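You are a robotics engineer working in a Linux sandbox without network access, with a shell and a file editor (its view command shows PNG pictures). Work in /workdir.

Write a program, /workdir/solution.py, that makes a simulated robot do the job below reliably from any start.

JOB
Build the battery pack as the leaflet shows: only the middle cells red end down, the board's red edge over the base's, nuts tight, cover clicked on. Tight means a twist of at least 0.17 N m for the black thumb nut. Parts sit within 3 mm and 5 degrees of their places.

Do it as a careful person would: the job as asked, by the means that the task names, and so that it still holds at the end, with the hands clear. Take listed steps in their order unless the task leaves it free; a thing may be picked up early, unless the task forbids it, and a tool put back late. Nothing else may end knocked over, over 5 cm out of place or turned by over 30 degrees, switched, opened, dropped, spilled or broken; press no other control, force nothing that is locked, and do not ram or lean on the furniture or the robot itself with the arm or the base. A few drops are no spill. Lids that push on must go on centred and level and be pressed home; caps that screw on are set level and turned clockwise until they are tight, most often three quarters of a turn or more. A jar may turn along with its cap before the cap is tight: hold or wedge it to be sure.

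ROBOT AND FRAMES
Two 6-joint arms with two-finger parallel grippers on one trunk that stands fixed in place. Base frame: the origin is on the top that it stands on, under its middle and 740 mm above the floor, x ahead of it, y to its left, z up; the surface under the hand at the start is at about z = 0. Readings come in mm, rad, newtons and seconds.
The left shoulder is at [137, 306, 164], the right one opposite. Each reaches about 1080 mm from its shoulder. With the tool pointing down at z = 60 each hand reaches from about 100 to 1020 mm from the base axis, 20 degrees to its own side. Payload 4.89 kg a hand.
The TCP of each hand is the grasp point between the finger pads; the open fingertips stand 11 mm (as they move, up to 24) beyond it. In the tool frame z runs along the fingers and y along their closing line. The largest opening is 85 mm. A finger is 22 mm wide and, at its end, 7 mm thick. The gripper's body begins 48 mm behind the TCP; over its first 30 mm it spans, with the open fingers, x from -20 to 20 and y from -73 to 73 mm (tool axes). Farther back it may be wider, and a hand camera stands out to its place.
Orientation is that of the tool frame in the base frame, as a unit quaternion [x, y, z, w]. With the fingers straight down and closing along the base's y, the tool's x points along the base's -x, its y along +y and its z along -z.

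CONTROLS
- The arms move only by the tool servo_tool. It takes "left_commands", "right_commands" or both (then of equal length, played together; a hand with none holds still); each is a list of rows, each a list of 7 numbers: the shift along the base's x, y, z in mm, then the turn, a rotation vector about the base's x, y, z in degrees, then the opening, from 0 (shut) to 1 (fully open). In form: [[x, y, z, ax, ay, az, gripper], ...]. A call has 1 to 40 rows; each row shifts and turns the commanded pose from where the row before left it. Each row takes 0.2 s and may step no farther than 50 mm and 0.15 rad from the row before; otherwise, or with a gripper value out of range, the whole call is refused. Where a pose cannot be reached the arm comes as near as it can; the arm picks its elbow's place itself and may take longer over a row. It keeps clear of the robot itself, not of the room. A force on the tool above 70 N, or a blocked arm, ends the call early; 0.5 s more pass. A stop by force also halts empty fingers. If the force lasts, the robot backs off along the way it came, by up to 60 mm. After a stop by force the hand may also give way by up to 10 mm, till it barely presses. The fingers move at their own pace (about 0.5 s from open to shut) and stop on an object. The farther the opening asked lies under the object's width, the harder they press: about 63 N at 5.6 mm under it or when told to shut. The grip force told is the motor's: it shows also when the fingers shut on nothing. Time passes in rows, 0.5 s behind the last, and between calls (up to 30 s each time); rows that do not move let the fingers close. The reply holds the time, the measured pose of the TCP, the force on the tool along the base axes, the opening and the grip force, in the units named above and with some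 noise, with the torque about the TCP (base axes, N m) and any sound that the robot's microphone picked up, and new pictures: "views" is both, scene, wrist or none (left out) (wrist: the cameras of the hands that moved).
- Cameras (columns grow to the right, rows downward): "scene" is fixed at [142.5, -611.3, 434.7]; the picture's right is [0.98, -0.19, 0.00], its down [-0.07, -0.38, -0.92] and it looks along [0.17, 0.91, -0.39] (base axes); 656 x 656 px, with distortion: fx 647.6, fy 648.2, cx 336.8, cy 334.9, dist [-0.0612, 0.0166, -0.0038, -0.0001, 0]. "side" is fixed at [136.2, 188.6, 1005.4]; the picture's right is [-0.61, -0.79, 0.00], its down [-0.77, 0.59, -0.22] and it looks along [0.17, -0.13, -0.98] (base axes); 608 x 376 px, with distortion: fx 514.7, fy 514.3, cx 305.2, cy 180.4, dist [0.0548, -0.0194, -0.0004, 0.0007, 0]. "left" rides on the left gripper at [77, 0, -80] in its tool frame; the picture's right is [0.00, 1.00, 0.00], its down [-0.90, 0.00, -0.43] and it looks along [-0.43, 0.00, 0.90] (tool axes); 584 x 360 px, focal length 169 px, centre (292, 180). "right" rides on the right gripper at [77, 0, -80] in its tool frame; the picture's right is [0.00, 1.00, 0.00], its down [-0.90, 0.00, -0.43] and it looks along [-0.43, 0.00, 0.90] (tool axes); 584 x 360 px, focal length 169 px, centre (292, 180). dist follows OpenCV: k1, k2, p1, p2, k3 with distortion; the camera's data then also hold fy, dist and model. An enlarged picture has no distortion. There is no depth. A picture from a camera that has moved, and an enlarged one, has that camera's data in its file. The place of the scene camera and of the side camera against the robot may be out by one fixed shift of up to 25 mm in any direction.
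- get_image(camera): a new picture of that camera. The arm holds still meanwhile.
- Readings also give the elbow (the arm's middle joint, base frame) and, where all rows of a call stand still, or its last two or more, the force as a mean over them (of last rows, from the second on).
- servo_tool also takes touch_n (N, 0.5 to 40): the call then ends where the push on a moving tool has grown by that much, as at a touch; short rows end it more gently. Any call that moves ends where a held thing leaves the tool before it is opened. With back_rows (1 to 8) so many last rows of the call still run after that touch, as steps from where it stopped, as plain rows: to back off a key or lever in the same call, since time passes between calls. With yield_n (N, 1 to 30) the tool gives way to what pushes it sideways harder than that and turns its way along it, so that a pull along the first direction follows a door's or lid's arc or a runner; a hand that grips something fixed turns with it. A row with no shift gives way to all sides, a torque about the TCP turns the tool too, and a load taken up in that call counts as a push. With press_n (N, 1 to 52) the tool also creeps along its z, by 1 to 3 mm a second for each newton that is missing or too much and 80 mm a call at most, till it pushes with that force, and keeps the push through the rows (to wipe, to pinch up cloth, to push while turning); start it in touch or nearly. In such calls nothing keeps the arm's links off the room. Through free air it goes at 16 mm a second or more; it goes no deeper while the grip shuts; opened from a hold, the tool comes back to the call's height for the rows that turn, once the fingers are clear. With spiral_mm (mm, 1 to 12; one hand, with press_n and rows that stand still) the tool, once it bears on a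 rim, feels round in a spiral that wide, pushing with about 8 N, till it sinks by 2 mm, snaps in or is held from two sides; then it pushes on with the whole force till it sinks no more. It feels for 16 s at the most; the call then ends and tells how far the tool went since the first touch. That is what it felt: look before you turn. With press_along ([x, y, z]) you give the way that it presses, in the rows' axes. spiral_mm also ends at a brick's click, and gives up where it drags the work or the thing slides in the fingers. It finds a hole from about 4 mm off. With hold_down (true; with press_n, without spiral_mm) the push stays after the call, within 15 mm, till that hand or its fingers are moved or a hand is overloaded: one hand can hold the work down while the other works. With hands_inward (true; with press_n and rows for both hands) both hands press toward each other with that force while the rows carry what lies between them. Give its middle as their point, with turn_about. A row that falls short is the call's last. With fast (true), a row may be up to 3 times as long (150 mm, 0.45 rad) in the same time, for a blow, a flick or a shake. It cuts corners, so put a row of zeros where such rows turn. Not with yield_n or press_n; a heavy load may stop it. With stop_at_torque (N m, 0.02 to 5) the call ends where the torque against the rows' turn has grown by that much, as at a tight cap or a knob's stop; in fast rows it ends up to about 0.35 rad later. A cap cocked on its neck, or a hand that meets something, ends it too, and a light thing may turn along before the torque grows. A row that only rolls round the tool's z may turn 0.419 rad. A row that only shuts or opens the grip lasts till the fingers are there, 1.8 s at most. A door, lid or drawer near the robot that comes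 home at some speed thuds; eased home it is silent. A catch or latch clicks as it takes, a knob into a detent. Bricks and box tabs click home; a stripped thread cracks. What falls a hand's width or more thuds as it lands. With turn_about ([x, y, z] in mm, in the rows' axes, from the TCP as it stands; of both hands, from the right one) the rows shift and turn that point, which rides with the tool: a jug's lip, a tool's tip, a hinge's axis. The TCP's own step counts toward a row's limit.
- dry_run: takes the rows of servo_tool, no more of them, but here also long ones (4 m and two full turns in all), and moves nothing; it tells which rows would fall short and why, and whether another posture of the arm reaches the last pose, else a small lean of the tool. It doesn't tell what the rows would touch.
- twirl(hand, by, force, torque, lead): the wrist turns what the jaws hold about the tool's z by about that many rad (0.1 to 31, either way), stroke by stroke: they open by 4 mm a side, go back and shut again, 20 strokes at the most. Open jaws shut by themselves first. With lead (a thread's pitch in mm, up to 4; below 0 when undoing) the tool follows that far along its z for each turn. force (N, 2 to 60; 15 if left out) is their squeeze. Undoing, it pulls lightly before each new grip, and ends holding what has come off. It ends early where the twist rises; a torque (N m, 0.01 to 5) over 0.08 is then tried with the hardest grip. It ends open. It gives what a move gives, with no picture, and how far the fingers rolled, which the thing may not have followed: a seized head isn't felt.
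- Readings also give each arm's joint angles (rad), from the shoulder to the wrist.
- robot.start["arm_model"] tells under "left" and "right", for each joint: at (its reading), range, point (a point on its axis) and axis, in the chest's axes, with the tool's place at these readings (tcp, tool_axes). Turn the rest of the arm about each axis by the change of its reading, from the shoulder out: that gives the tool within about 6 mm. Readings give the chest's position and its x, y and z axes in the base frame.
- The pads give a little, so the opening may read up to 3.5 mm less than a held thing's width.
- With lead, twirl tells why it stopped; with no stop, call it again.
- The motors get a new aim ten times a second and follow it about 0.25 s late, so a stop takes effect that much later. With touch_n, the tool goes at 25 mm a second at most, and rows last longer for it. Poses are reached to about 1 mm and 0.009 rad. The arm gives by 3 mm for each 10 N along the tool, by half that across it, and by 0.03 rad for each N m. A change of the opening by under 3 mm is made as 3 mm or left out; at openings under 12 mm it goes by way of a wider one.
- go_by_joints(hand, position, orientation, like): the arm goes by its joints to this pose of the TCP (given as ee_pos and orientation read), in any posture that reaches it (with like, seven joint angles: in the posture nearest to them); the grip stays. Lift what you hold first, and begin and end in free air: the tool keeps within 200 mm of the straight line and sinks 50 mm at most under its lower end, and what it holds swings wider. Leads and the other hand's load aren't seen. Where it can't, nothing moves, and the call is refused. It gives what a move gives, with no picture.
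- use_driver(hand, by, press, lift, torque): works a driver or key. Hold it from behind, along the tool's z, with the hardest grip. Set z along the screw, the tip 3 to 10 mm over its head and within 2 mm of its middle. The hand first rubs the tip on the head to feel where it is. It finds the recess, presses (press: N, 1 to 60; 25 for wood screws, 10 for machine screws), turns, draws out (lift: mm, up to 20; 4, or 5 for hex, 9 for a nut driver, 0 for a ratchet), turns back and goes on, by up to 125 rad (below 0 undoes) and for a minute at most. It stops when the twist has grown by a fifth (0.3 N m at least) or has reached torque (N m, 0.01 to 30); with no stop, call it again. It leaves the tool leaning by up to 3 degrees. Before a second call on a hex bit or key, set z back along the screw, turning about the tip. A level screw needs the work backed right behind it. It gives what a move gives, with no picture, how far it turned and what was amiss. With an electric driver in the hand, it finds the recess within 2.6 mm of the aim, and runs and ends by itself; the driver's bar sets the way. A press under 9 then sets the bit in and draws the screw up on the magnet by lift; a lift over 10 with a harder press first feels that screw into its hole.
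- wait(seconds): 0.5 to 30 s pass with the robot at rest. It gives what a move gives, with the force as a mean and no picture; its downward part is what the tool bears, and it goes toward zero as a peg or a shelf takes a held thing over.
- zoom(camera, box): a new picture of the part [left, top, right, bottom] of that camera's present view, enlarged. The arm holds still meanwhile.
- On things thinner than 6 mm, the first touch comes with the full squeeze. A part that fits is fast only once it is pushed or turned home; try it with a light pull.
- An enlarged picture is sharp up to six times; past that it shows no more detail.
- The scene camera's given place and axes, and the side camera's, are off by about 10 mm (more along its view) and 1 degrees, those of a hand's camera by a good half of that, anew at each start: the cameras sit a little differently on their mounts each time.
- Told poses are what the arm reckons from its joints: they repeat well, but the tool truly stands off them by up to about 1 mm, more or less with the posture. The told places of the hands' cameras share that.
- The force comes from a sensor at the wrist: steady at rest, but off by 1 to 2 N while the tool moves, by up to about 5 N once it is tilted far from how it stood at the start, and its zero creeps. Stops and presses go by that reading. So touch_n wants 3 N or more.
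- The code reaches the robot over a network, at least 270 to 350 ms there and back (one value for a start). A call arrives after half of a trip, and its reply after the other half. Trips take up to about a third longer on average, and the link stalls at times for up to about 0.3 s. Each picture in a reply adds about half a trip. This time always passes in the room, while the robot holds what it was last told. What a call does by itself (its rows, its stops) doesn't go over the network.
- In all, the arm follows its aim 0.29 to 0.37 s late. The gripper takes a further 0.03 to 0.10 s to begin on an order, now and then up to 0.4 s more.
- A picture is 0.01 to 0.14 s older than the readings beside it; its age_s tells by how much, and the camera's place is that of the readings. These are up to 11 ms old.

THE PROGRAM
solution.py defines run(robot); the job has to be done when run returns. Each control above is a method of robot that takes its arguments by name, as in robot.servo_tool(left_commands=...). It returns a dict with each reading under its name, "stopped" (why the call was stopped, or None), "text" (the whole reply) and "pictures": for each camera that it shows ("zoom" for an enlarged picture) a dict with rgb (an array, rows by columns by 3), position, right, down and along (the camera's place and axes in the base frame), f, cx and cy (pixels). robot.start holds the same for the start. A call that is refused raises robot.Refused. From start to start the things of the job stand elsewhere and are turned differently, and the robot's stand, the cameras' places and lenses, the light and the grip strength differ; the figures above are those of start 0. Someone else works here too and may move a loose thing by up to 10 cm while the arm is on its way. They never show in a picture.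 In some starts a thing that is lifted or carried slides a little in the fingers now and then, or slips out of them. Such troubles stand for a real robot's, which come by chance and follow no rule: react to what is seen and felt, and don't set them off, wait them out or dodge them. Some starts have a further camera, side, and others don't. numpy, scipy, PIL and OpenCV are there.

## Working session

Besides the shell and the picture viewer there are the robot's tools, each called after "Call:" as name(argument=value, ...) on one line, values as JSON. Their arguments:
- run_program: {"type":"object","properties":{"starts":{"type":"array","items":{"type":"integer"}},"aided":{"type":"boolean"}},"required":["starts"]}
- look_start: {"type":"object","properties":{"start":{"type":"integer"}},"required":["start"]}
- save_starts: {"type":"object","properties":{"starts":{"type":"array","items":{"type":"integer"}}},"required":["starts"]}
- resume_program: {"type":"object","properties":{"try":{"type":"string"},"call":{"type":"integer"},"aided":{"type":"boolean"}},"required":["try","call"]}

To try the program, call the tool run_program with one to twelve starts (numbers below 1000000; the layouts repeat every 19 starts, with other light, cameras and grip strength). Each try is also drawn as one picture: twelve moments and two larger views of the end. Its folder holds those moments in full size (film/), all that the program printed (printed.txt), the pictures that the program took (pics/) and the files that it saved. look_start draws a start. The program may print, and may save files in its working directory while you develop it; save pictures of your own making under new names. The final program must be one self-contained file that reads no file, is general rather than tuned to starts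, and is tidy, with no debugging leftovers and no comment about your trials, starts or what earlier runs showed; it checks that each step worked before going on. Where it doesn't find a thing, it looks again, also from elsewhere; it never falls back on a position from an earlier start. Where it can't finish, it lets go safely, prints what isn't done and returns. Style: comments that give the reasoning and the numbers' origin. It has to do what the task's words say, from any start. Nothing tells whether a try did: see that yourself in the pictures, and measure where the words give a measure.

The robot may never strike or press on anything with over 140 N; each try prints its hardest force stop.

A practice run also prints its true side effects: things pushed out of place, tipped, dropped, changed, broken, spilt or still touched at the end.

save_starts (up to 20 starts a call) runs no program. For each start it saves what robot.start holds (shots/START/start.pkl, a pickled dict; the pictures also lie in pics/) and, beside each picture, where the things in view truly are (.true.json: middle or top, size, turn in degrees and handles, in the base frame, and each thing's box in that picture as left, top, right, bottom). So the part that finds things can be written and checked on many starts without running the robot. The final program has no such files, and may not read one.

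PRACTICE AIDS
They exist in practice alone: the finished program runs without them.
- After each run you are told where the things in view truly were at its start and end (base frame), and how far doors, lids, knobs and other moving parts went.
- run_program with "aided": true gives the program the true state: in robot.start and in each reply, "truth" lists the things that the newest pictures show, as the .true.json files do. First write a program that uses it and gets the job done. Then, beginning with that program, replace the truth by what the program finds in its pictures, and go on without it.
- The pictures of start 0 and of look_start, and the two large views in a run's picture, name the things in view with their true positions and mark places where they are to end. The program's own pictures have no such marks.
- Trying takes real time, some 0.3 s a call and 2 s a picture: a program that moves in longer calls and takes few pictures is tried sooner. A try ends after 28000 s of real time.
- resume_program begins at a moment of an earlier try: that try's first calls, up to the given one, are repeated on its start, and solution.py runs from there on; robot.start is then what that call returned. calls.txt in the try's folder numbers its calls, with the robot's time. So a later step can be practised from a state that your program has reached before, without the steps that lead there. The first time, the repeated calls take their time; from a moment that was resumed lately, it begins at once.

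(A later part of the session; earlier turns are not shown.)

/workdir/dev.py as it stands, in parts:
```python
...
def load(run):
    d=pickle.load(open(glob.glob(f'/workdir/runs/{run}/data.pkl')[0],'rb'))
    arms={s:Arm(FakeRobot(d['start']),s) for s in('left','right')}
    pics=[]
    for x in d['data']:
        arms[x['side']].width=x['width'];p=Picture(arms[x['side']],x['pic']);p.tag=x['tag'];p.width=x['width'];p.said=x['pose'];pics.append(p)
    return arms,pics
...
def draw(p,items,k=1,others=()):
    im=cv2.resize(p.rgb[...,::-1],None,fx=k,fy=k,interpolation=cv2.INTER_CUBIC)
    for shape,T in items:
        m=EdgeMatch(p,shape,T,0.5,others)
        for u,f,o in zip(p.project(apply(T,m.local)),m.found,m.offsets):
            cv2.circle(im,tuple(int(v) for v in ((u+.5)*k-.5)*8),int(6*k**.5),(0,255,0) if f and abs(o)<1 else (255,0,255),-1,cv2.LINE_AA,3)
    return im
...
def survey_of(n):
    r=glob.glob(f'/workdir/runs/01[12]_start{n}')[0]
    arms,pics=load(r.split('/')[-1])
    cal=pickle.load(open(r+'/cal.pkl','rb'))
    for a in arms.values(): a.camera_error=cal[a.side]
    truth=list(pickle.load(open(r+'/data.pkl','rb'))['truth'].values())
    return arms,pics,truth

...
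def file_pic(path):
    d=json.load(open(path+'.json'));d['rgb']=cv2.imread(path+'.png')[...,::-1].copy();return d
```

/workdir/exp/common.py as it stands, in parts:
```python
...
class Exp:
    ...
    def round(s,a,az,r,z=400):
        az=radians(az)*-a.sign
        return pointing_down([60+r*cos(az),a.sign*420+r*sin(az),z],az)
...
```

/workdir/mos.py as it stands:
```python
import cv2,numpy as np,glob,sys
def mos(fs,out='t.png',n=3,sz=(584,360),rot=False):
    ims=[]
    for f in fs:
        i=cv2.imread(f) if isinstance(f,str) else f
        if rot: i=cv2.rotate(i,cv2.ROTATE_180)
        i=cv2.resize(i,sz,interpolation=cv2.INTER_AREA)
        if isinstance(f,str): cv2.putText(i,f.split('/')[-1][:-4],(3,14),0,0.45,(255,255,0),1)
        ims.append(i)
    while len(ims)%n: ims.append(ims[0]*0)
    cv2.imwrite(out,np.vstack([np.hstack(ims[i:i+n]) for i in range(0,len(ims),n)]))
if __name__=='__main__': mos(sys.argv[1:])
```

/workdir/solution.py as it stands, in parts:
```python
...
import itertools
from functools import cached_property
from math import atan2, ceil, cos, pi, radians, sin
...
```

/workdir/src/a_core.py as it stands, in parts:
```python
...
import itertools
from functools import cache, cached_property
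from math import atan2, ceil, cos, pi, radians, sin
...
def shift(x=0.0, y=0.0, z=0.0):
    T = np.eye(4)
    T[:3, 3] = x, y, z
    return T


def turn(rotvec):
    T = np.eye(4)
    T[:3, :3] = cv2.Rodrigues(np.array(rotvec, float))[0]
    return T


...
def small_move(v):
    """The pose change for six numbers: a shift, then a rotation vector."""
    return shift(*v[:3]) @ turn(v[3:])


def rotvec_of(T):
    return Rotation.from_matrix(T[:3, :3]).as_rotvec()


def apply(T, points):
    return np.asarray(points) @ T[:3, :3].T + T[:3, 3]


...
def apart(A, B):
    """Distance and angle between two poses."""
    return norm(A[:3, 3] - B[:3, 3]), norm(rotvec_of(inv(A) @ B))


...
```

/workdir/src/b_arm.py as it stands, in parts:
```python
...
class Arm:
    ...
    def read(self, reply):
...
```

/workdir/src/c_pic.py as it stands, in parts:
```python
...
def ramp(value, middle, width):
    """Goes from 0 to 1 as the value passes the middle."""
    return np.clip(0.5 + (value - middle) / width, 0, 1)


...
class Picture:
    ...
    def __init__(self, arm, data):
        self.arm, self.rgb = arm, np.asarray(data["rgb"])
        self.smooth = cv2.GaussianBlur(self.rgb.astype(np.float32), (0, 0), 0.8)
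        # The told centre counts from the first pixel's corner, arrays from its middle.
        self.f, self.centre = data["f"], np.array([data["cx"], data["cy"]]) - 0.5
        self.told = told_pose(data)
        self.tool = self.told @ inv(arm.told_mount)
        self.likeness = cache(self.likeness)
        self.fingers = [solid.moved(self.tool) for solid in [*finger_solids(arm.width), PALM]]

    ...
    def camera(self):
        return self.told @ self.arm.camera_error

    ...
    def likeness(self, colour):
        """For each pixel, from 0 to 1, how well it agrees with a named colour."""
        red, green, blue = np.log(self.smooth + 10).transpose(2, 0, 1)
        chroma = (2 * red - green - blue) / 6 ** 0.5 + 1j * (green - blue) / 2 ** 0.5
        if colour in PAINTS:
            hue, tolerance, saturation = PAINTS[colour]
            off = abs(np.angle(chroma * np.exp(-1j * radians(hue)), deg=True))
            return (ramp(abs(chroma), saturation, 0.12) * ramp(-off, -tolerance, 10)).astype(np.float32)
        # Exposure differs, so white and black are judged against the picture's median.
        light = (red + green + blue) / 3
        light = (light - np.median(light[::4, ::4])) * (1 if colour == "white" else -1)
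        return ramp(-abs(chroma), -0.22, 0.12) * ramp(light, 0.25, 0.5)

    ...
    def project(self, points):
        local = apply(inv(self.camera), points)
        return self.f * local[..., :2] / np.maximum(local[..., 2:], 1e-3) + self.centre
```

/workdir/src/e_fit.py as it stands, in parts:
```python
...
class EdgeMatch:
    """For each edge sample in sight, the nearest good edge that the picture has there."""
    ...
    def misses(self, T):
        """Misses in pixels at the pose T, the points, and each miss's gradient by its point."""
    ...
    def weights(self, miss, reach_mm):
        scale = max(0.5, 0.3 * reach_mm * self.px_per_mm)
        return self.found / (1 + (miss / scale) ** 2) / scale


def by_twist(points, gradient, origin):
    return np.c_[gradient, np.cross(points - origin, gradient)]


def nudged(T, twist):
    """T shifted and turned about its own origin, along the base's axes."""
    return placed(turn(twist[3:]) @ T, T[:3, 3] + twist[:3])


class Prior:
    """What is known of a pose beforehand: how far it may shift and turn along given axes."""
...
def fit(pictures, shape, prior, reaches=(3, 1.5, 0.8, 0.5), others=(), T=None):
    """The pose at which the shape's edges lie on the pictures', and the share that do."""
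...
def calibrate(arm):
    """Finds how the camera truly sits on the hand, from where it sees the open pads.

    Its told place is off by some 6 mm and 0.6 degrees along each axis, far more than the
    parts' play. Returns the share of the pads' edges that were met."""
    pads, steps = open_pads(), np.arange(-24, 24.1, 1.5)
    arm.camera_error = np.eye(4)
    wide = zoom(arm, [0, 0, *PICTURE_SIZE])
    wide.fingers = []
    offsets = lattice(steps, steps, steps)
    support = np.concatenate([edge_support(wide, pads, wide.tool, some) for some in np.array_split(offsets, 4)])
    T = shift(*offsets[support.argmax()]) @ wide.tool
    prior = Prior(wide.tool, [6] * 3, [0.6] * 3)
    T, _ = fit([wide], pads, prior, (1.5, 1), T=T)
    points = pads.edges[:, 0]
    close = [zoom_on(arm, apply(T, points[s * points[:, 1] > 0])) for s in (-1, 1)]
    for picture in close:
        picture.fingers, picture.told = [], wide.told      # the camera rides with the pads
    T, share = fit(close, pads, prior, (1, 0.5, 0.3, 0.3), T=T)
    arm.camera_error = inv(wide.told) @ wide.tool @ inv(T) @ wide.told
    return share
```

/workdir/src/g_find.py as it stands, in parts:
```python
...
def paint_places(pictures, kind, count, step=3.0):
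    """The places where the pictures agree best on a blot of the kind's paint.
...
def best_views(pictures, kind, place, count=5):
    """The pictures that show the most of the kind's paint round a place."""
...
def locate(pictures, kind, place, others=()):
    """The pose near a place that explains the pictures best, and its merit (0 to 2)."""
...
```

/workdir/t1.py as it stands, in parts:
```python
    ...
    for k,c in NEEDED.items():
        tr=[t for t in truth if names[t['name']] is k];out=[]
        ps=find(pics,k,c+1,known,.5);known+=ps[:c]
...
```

View /workdir/t.png

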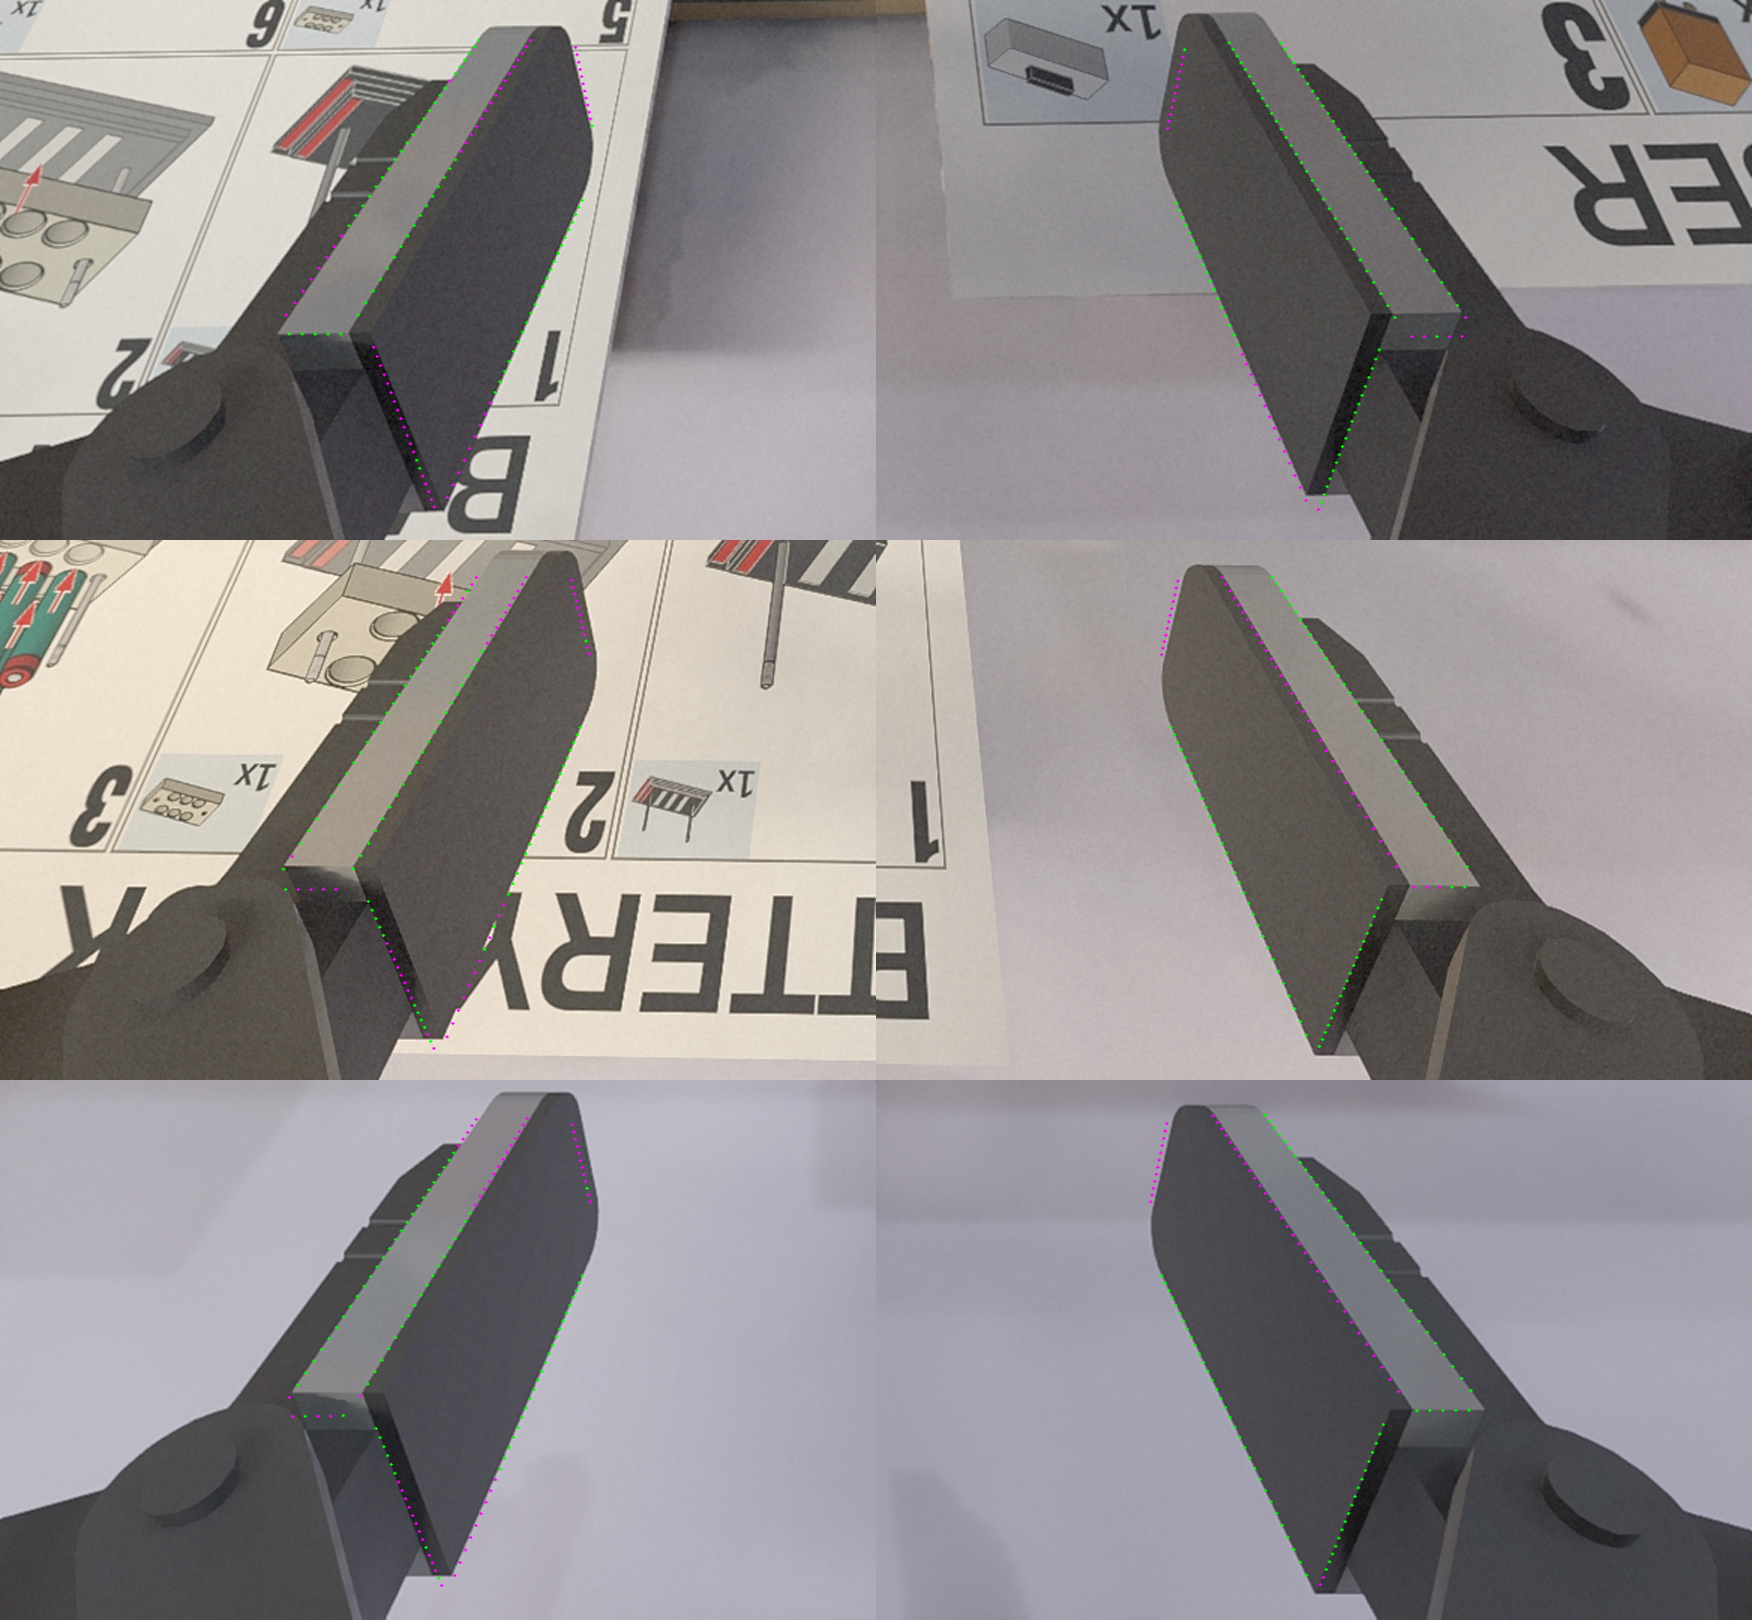

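```bash
cd /workdir && python - <<'E'
s=open('src/e_fit.py').read()
s=s.replace('''    T, _ = fit([wide], pads, prior, (1.5, 1), T=T)
    points''','''    T, _ = fit([wide], pads, Prior(wide.tool, [6] * 3, [0.05] * 3), (1.5, 1), T=T)
    points''')
s=s.replace('''    T, share = fit(close, pads, prior, (1, 0.5, 0.3, 0.3), T=T)
''','''    # The pads' edges run close together, so a fit can settle on a wrong one: try from several turns.
    turns = radians(1.2) * np.r_[[0 * X], np.eye(3), -np.eye(3)]
    T, share = max((fit(close, pads, prior, (1.5, 1, 0.5, 0.3, 0.3), T=T @ turn(v)) for v in turns),
                   key=lambda result: result[1])
''')
open('src/e_fit.py','w').write(s)
s=open('src/c_pic.py').read()
s=s.replace('''        self.likeness = cache(self.likeness)
''','''        self.likenesses = {}
''')
s=s.replace('''        """For each pixel, from 0 to 1, how well it agrees with a named colour."""
''','''        """For each pixel, from 0 to 1, how well it agrees with a named colour."""
        if colour not in self.likenesses:
            self.likenesses[colour] = np.uint8(255 * self.judge(colour))      # bytes, to save memory
        return self.likenesses[colour] * np.float32(1 / 255)

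    def judge(self, colour):
''').replace("return (ramp(abs(chroma), saturation, 0.12) * ramp(-off, -tolerance, 10)).astype(np.float32)","return ramp(abs(chroma), saturation, 0.12) * ramp(-off, -tolerance, 10)")
open('src/c_pic.py','w').write(s)
s=open('src/a_core.py').read()
s=s.replace('from functools import cache, cached_property','from functools import cached_property')
open('src/a_core.py','w').write(s)
E
cat > t2.py <<'E'
from dev import *
class Rb:
    def __init__(s,files): s.files=list(files)
    def zoom(s,**k): return {'pictures':{'zoom':file_pic(s.files.pop(0))}}
KK={'battery pack base':BASE,'cell holder':HOLDER}
def multi(pics,arm,truth):
    # joint camera error and part poses
    items=[[KK[t['name']],shift(*t['centre'])@turn(Z*radians(t['yaw']))@shift(z=-t['size'][2]/2)] for t in truth if t['name'] in KK]
    P=[p for p in pics if p.arm is arm]
    for it in items: it[1][2,3]=0
    pri=[Prior(T,[.7,.7,.5],[.2,.2,.5]) for k,T in items]
    for reach in(6,4,3,2,1,.7,.5):
        M=[(i,EdgeMatch(p,k.shape,T,reach)) for i,(k,T) in enumerate(items) for p in P]
        for _ in range(3):
            n=len(items);R=[np.c_[np.zeros((6*n,6)),block_diag(*[p.matrix for p in pri])]];r=[np.concatenate([p.miss(it[1]) for p,it in zip(pri,items)])]
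            for i,m in M:
                if len(m.local)<60: continue
                miss,pts,g=m.misses(items[i][1]);w=m.weights(miss,reach)*.3;C=m.picture.camera
                J=np.zeros((len(miss),6+6*n));J[:,6+6*i:12+6*i]=by_twist(pts,g,items[i][1][:3,3])
                J[:,:6]=-by_twist(apply(inv(C),pts),g@C[:3,:3],0);R.append(J*w[:,None]);r.append(miss*w)
            R=np.vstack(R);d=-np.linalg.solve(R.T@R+1e-6*np.eye(6+6*n),R.T@np.concatenate(r))
            arm.camera_error=arm.camera_error@small_move(d[:6])
            for i,it in enumerate(items): it[1]=nudged(it[1],d[6+6*i:12+6*i])
for n in map(int,sys.argv[1:]):
    arms,pics,truth=survey_of(n);cal={}
    for j,(s,a) in enumerate(arms.items()):
        old=a.camera_error;sh=0
        if n>28:
            a.width=85.2;a.robot=Rb([f'runs/012_start{n}/pics/00{3*j+i}_zoom' for i in(1,2,3)]);sh=calibrate(a)
        new=a.camera_error;multi(pics,a,truth);d=inv(a.camera_error)@new
        print(n,s,'share %.3f'%sh,'rot',np.degrees(rotvec_of(new)),'changed',np.degrees(apart(old,new)[1]).round(2),'vs multi',d[:3,3],np.degrees(rotvec_of(d)))
        cal[s]=new if n>28 else a.camera_error
    pickle.dump(cal,open(glob.glob(f'runs/01[12]_start{n}')[0]+'/cal.pkl','wb'))
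E
export OMP_NUM_THREADS=1 OPENBLAS_NUM_THREADS=1; (python t2.py 19 20 21 22 23 24 25 26 27 28 > /tmp/a.txt 2>&1 &  python t2.py 29 30 31 32 33 34 35 36 37 > /tmp/b.txt 2>&1; wait); cat /tmp/b.txt /tmp/a.txt
```

```text
29 left share 0.992 rot [ 0.24 -0.3   0.49] changed 0.0 vs multi [ 1.73 -0.94 -0.38] [-0.13 -0.21 -0.06]
29 right share 1.000 rot [-0.05 -0.01  0.11] changed 0.0 vs multi [ 0.15  0.01 -0.4 ] [ 0.06 -0.03  0.02]
30 left share 0.861 rot [ 0.02  0.56 -0.01] changed 0.42 vs multi [-0.76 -0.01  0.64] [ 0.26 -0.08 -0.65]
30 right share 0.996 rot [ 0.36 -0.48 -0.23] changed 0.0 vs multi [ 0.29  0.26 -0.41] [ 0.02 -0.    0.02]
31 left share 0.996 rot [0.55 0.05 0.12] changed 0.0 vs multi [ 0.06  0.07 -0.15] [ 0.    0.03 -0.07]
31 right share 1.000 rot [0.15 0.19 0.6 ] changed 0.0 vs multi [0.01 0.47 0.09] [ 0.09  0.05 -0.09]
32 left share 0.970 rot [ 0.68 -0.43 -0.6 ] changed 1.15 vs multi [-0.08  0.04  0.67] [ 0.12 -0.06  0.03]
32 right share 1.000 rot [-0.4  -0.18  0.54] changed 0.0 vs multi [-0.09  0.13 -1.28] [ 0.   -0.12 -0.01]
33 left share 0.981 rot [ 0.42 -0.02  0.23] changed 0.02 vs multi [-0.48 -0.18 -0.59] [-0.13  0.06 -0.03]
33 right share 1.000 rot [ 0.62 -0.22 -0.46] changed 0.0 vs multi [0.02 0.23 0.02] [-0.   -0.05  0.01]
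34 left share 1.000 rot [ 0.5  -0.43 -0.09] changed 1.14 vs multi [ 0.41 -0.02 -0.46] [-0.04 -0.05 -0.01]
34 right share 1.000 rot [ 0.4  -0.04 -0.76] changed 0.0 vs multi [-0.35  0.5   0.01] [0.06 0.01 0.03]
35 left share 1.000 rot [ 0.49  0.13 -0.36] changed 0.0 vs multi [ 0.09  0.16 -0.24] [ 0.04 -0.04  0.01]
35 right share 0.996 rot [-0.22  0.21  0.59] changed 0.0 vs multi [ 0.39  0.64 -0.52] [ 0.03 -0.11  0.16]
36 left share 0.996 rot [ 0.03 -0.24  0.48] changed 0.0 vs multi [-0.45  0.13  0.71] [ 0.11  0.15 -0.24]
36 right share 0.996 rot [0.03 0.3  0.69] changed 0.0 vs multi [-0.04  0.17 -0.1 ] [ 0.22 -0.09 -0.07]
37 left share 0.996 rot [ 0.4   0.55 -0.15] changed 0.0 vs multi [-0.47  0.56 -0.06] [0.06 0.04 0.06]
37 right share 0.992 rot [-0.12  0.31 -0.28] changed 0.0 vs multi [ 0.11  0.38 -0.51] [0.05 0.02 0.03]
19 left share 0.000 rot [ 0.03  0.02 -0.29] changed 0.0 vs multi [0.02 0.36 0.21] [ 0.02 -0.09  0.08]
19 right share 0.000 rot [ 0.23 -0.33  0.29] changed 0.0 vs multi [ 0.25 -0.23 -0.84] [ 0.02 -0.08  0.02]
20 left share 0.000 rot [ 0.19 -0.2  -0.1 ] changed 0.0 vs multi [ 0.22  0.06 -0.64] [ 0.01  0.04 -0.03]
20 right share 0.000 rot [-0.33 -0.04 -0.09] changed 0.0 vs multi [-0.77 -0.48  0.67] [-0.31  0.04 -0.76]
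21 left share 0.000 rot [ 0.4   0.4  -0.32] changed 0.0 vs multi [ 0.65  0.62 -0.23] [ 0.09 -0.01  0.04]
21 right share 0.000 rot [ 0.12  0.22 -0.23] changed 0.0 vs multi [-0.27  0.38  0.43] [0.07 0.05 0.1 ]
22 left share 0.000 rot [ 0.09 -0.44  0.39] changed 0.0 vs multi [-2.95 -4.19 -1.75] [-0.75  0.25  0.41]
22 right share 0.000 rot [-0.06 -0.32  0.28] changed 0.0 vs multi [1.5  0.34 0.65] [ 0.4  -0.15  0.95]
23 left share 0.000 rot [ 0.26 -0.41  0.12] changed 0.0 vs multi [ 0.72 -0.13 -0.52] [-0.07 -0.06 -0.02]
23 right share 0.000 rot [-0.19  0.29  0.84] changed 0.0 vs multi [ 1.28 -0.5   1.03] [ 0.03 -0.22  0.81]
24 left share 0.000 rot [-0.35 -0.4   0.39] changed 0.0 vs multi [-0.07  0.28  0.28] [ 0.1  -0.04 -0.02]
24 right share 0.000 rot [ 0.55 -0.11  0.16] changed 0.0 vs multi [ 0.44  0.33 -0.08] [ 0.1  -0.08  0.06]
25 left share 0.000 rot [-0.38 -0.28  0.04] changed 0.0 vs multi [ 0.27  0.33 -0.11] [-0.04  0.05 -0.02]
25 right share 0.000 rot [ 0.04 -0.08 -0.69] changed 0.0 vs multi [-0.5   0.32  1.38] [ 0.    0.11 -0.52]
26 left share 0.000 rot [ 0.26  0.37 -0.13] changed 0.0 vs multi [-0.27  0.18 -0.08] [ 0.04  0.03 -0.02]
26 right share 0.000 rot [ 0.14  0.06 -0.  ] changed 0.0 vs multi [-0.51 -0.71 -0.17] [ 0.    0.06 -0.47]
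27 left share 0.000 rot [ 0.21  0.47 -0.33] changed 0.0 vs multi [-0.08 -0.2  -0.45] [-0.09  0.07 -0.13]
27 right share 0.000 rot [ 0.08  0.32 -0.74] changed 0.0 vs multi [-1.1  -0.25  0.49] [-0.02  0.09 -0.84]
28 left share 0.000 rot [ 0.2   0.12 -0.08] changed 0.0 vs multi [-0.23  0.06  0.19] [-0.03  0.06  0.02]
28 right share 0.000 rot [ 0.04  0.53 -0.03] changed 0.0 vs multi [-0.01 -0.16 -0.41] [ 0.02 -0.03 -0.02]
```

```bash
cd /workdir && python - <<'E'
s=open('src/e_fit.py').read()
i=s.index("    # The pads' edges run close together");j=s.index("    arm.camera_error = inv(wide.told)")
s=s[:i]+'''    # The pads' edges run close together, so a fit can settle on a wrong one: shake it loose.
    T, share = fit(close, pads, prior, (1, 0.5, 0.3, 0.3), T=T)
    for shake in np.random.default_rng(0).normal(size=(60, 6)) * [0.6, 0.6, 0.6, 0.015, 0.015, 0.015]:
        other, other_share = fit(close, pads, prior, (0.8, 0.5, 0.3, 0.3), T=T @ small_move(shake))
        if other_share > share:
            T, share = other, other_share
'''+s[j:]
open('src/e_fit.py','w').write(s)
E
export OMP_NUM_THREADS=1 OPENBLAS_NUM_THREADS=1; time python t2.py 30 32 33 29
```

```text
30 left share 0.996 rot [-0.22  0.65  0.64] changed 0.7 vs multi [-0.17  0.22 -0.3 ] [0.01 0.   0.  ]
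30 right share 0.996 rot [ 0.36 -0.48 -0.23] changed 0.0 vs multi [ 0.29  0.26 -0.41] [ 0.02 -0.    0.02]
32 left share 0.970 rot [ 0.68 -0.43 -0.6 ] changed 0.0 vs multi [-0.09  0.04  0.66] [ 0.11 -0.05  0.03]
32 right share 1.000 rot [-0.4  -0.18  0.54] changed 0.0 vs multi [-0.09  0.13 -1.28] [ 0.   -0.12 -0.01]
33 left share 0.985 rot [ 0.42 -0.03  0.23] changed 0.01 vs multi [-0.45 -0.17 -0.59] [-0.13  0.05 -0.03]
33 right share 1.000 rot [ 0.61 -0.22 -0.46] changed 0.01 vs multi [0.02 0.22 0.02] [-0.01 -0.04  0.01]
29 left share 0.996 rot [ 0.22 -0.35  0.48] changed 0.06 vs multi [ 1.56 -0.77 -0.33] [-0.12 -0.21 -0.05]
29 right share 1.000 rot [-0.04 -0.02  0.12] changed 0.01 vs multi [ 0.16  0.01 -0.4 ] [ 0.06 -0.04  0.03]
real	0m11.570s
user	0m11.155s
sys	0m0.261s
```

```bash
cd /workdir && sed -i "s/if names\[t\['name'\]\] is k/if names.get(t['name']) is k/" t1.py && export OMP_NUM_THREADS=1 OPENBLAS_NUM_THREADS=1; (python t1.py 19 20 21 22 23 24 25 26 27 28 > /tmp/a.txt 2>&1 &  python t1.py 29 30 31 32 33 34 35 36 37 > /tmp/b.txt 2>&1; wait); cat /tmp/a.txt /tmp/b.txt
```

```text
19 26s cover 1.21 at [476. 338.  64.] t0 (0.72) | base 1.38 BAD e[ 7.6  1.6 -0.9] t1 y-5 (1.24) | board 1.51 | holder 1.92 1.41 BAD e[ 1.3  0.6 -0.5] t3 y4 (1.10) | cell 1.75 1.63 1.44 1.33 0.90 0.84 (0.76) | spacer 1.94 1.01 | module 1.61 | fuse 1.77 (1.38) | nut 1.92 1.87 (1.26)
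20 23s cover 1.13 at [478. 267.  65.] t1 (0.67) | base 1.22 BAD e[-2.2  5.6  0. ] t0 y-6 (0.78) | board 1.57 (1.53) | holder 1.85 1.82 (1.23) | cell 1.75 1.43 1.38 1.31 0.96 0.80 (0.68) | spacer 1.95 1.74 (0.64) | module 1.58 | fuse 1.61 (1.53) | nut 1.93 1.42 BAD e[ 1.7 -4.1  1.9] t180 y0 (1.33)
21 23s cover 1.57 at [466. 303.  65.] t0 (0.62) | base 1.28 BAD e[-2.3 -0.9 -0.6] t0 y3 (0.80) | board 1.57 (1.47) | holder 1.90 BAD e[-301.8  -34.    -0. ] t0 y1 1.84 (1.80) | cell 1.57 1.41 1.35 1.26 0.95 0.92 (0.66) | spacer 1.96 1.66 (1.17) | module 1.56 | fuse 1.82 (1.80) | nut 1.89 1.87 (1.27)
22 23s cover 1.18 at [410. 244.  64.] t1 (0.67) | base 1.74 (0.87) | board 1.64 (1.61) | holder 1.35 BAD e[-2.2  4.9  0.7] t2 y2 1.28 BAD e[ 0.6  1.2 -0.4] t2 y5 (1.14) | cell 1.63 1.45 1.44 1.30 0.92 0.72 BAD e[  18.3 -134.3   -6.9] t-179 y0 (0.63) | spacer 1.75 1.59 (1.53) | module 1.66 (1.16) | fuse 1.80 (1.09) | nut 1.93 1.73 BAD e[-1.7 -0.8  0.9] t1 y0 (1.27)
23 24s cover 0.98 at [460. 247.  66.] t1 (0.84) | base 1.78 (0.89) | board 1.64 (1.60) | holder 1.88 1.87 (1.78) | cell 1.82 1.54 1.46 1.45 1.03 1.00 (0.65) | spacer 1.88 1.86 BAD e[-120.6  139.8   -7.5] t90 y0 (1.50) | module 1.80 | fuse 1.66 (1.27) | nut 1.93 1.93 (1.28)
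24 26s cover 1.25 at [450. 402.  65.] t0 (0.63) | base 1.73 (0.83) | board 1.69 (1.64) | holder 1.88 1.71 (1.08) | cell 1.78 1.46 1.45 1.39 0.99 0.92 (0.72) | spacer 1.93 1.77 | module 1.61 BAD e[-1.7 -7.2 -0.1] t0 y0 | fuse 1.62 (1.44) | nut 1.94 1.89 (1.31)
25 24s cover 1.64 at [463. 245.  63.] t1 (0.89) | base 1.15 BAD e[-24.5  -0.9  -0.2] t1 y180 (1.00) | board 1.64 (1.62) | holder 1.88 1.72 (1.68) | cell 1.58 1.46 1.44 1.39 0.91 0.90 (0.81) | spacer 1.95 1.62 | module 1.67 | fuse 1.65 (1.28) | nut 1.94 1.90 (1.48)
26 28s cover 1.52 at [400. 242.  35.] t90 (0.75) | base 1.16 BAD e[ 2.6 -3.3 -1.8] t1 y5 (0.86) | board 1.78 (1.65) | holder 1.84 1.84 (1.16) | cell 1.88 1.53 1.46 1.41 0.99 0.91 (0.73) | spacer 1.86 1.43 BAD e[-170.2  231.7   -7.5] t90 y0 (1.07) | module 1.80 (1.29) | fuse 1.81 (1.10) | nut 1.92 1.88 (1.31)
27 21s cover 1.35 at [467. 171.  65.] t1 (0.66) | base 1.78 (0.93) | board 1.64 (1.37) | holder 1.87 1.54 (1.17) | cell 1.93 1.76 1.50 1.43 0.94 0.91 (0.66) | spacer 1.93 1.08 BAD e[-20.7  83.7  -7.5] t90 y0 (0.77) | module 1.71 | fuse 1.74 (0.66) | nut 1.94 1.92 (1.32)
28 21s cover 1.21 BAD e[ 1.6 -5.4 -0.8] t0 y176 (0.80) | base 1.56 (0.95) | board 1.53 (1.50) | holder 1.87 1.86 (1.73) | cell 1.72 1.41 1.36 1.32 0.85 0.83 (0.67) | spacer 1.66 1.65 | module 1.60 | fuse 1.63 (1.36) | nut 1.92 1.68 (1.29)
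29 25s cover 1.65 at [413. 272.  64.] t0 (0.63) | base 1.68 (1.22) | board 1.55 (1.51) | holder 1.78 1.49 (1.11) | cell 1.58 1.50 1.34 1.20 0.82 0.82 (0.65) | spacer 1.84 1.62 | module 1.64 (1.19) | fuse 1.47 BAD e[ 498.4 -550.9   -0.2] t-0 y0 (1.40) | nut 1.87 1.74 (1.29)
30 28s cover 0.80 at [417. 475.  34.] t90 (0.67) | base 1.78 (0.80) | board 1.72 (1.66) | holder 1.90 1.88 (1.13) | cell 1.61 1.50 1.49 1.33 0.92 0.82 BAD e[-0.1  2.1  0.6] t-2 y0 (0.76) | spacer 1.94 1.75 | module 1.74 (1.07) | fuse 1.63 (1.39) | nut 1.92 1.59 (1.37)
31 24s cover 1.14 at [421. 277.  65.] t0 (0.62) | base 1.73 (0.87) | board 1.67 | holder 1.93 1.27 BAD e[-3.4  0.   0.3] t1 y-5 (1.14) | cell 1.56 1.46 1.46 1.41 1.03 0.78 (0.70) | spacer 1.74 1.74 (0.66) | module 1.78 (1.28) | fuse 1.62 (1.60) | nut 1.93 1.93 (1.32)
32 23s cover 1.55 at [483. 215.  64.] t0 (0.79) | base 1.66 BAD e[-0.2  1.5 -1.4] t1 y1 (0.80) | board 1.56 (1.38) | holder 1.65 BAD e[1.  1.9 1.6] t0 y-0 1.30 BAD e[-1.5  0.8 -0.4] t1 y-4 (1.14) | cell 1.79 1.45 1.42 1.34 0.98 0.93 (0.59) | spacer 1.83 1.83 | module 1.64 | fuse 1.73 (1.01) | nut 1.84 1.76 BAD e[ 0.7  2.1 -1.2] t0 y0 (1.27)
33 23s cover 1.51 at [463. 145.  64.] t0 (0.74) | base 1.80 (0.85) | board 1.73 (1.64) | holder 1.57 BAD e[-251.1  160.6   -0. ] t0 y53 1.57 (1.38) | cell 1.66 1.40 1.39 1.35 1.00 0.87 (0.73) | spacer 1.92 1.73 | module 1.53 BAD e[ 6.1  2.  -0.1] t-0 y0 | fuse 1.61 (0.81) | nut 1.92 1.81 (1.41)
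34 24s cover 1.11 at [462. 258.  65.] t1 (0.83) | base 0.83 BAD e[85.1 22.9 -1.6] t0 y145 (0.79) | board 1.72 (1.64) | holder 1.92 BAD e[-294.6  -18.7    0. ] t0 y29 1.88 (1.12) | cell 1.45 1.42 1.41 1.03 0.95 0.90 (0.81) | spacer 1.97 1.83 | module 1.70 | fuse 1.87 (1.47) | nut 1.95 1.70 BAD e[0.5 1.  5.8] t180 y0 (1.34)
35 23s cover 1.63 at [459. 268.  65.] t0 (0.63) | base 1.67 (0.81) | board 1.59 (1.59) | holder 1.87 1.24 BAD e[230.4 361.4  -0.9] t0 y0 (1.19) | cell 1.54 1.47 1.43 1.40 1.04 0.87 (0.67) | spacer 1.95 1.51 (1.21) | module 1.61 | fuse 1.69 BAD e[ 161.2 -545.7   -0.2] t-0 y0 (1.65) | nut 1.91 1.89 (1.32)
36 23s cover 1.16 BAD e[-0.1  2.7  0.1] t1 y-2 (0.80) | base 1.39 BAD e[-0.9  2.1 -3.1] t0 y-3 (1.11) | board 1.26 BAD e[2.  0.  4.4] t-9 y0 | holder 1.78 1.70 (1.66) | cell 1.30 1.21 1.16 1.08 0.86 0.72 BAD e[-30.5 -94.5  -5.4] t-179 y0 (0.63) | spacer 1.74 1.73 | module 1.35 | fuse 1.72 (1.33) | nut 1.70 1.65 (1.32)
37 22s cover 1.18 at [465. 242.  66.] t1 (0.92) | base 1.38 BAD e[-3.   0.8  0.1] t0 y5 (0.93) | board 1.17 BAD e[ 1.5  2.7 -1.6] t-1 y3 | holder 1.88 1.86 (1.58) | cell 1.40 1.40 1.38 0.93 0.89 0.77 BAD e[ -6.4 -96.1  -4.9] t-179 y0 (0.65) | spacer 1.49 0.91 | module 1.68 | fuse 1.85 (1.40) | nut 1.92 1.90 (1.30)
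```

```bash
cd /workdir && cat >> dev.py <<'E'

KINDS={k.name:k for k in NEEDED}
def crops(pics,kind,T,n=4,size=220,k=3):
    out=[]
    for p in best_views(pics,kind,apply(T,kind.middle)[:2])[:n]:
        im=draw(p,[(kind.shape,T)],k);c=p.project(apply(T,kind.middle))*k
        r=int(max(60,1.3*k*kind.radius*p.f/norm(T[:3,3]-p.camera[:3,3])))
        out.append(cv2.resize(cv2.getRectSubPix(im,(2*r,2*r),tuple(map(float,c))),(size,size),interpolation=cv2.INTER_AREA))
    return out+[np.zeros((size,size,3),np.uint8)]*(n-len(out))
E
python - <<'E'
from dev import *
ims=[]
for n,name,idx in((23,'spacer',1),(26,'spacer',1),(27,'spacer',1),(19,'spacer',1),(35,'fuse',0),(35,'holder',1),(36,'cell',5),(22,'cell',5),(20,'nut',1),(34,'base',0)):
    arms,pics,truth=survey_of(n)
    T=[T for k,T in pickle.load(open(f'/tmp/known{n}.pkl','rb')) if k==name][idx]
    print(n,name,apply(T,KINDS[name].middle))
    ims+=crops(pics,KINDS[name],T)
    if n==36: print(paint_places(pics,CELL,20),locate(pics,CELL,[78,-87])[0])
mos(ims,'t.png',n=8,sz=(220,220))
E
```

```text
23 spacer [ 99.41 194.76   7.51]
26 spacer [ 97.83 223.75   7.5 ]
27 spacer [100.28 222.73   7.51]
19 spacer [ 306.59 -116.37   13.65]
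35 fuse [ 630.98 -481.86    2.75]
35 holder [593.44 606.38   8.12]
36 cell [ 319.53 -269.54   37.87]
[[ 351. -177.]
 [ 291.   63.]
 [ 339.  -90.]
 [ 270.   93.]
 [ 291.  -96.]
 [ 327. -258.]
 [ 336. -273.]
 [ 345. -135.]
 [ 297. -141.]
 [  75.  -87.]
 [ 468.  -72.]
 [ 567.  243.]
 [ 564.  225.]
 [ 552.   81.]
 [ 552.  120.]
 [ 552. -108.]
 [ 588.  222.]
 [ 507.  327.]
 [ 450.  318.]
 [ 480.  327.]] 1.3753230874970304
22 cell [ 276.38 -304.32   36.36]
20 nut [348.72 156.91   8.79]
34 base [265.56 140.98   4.43]
```

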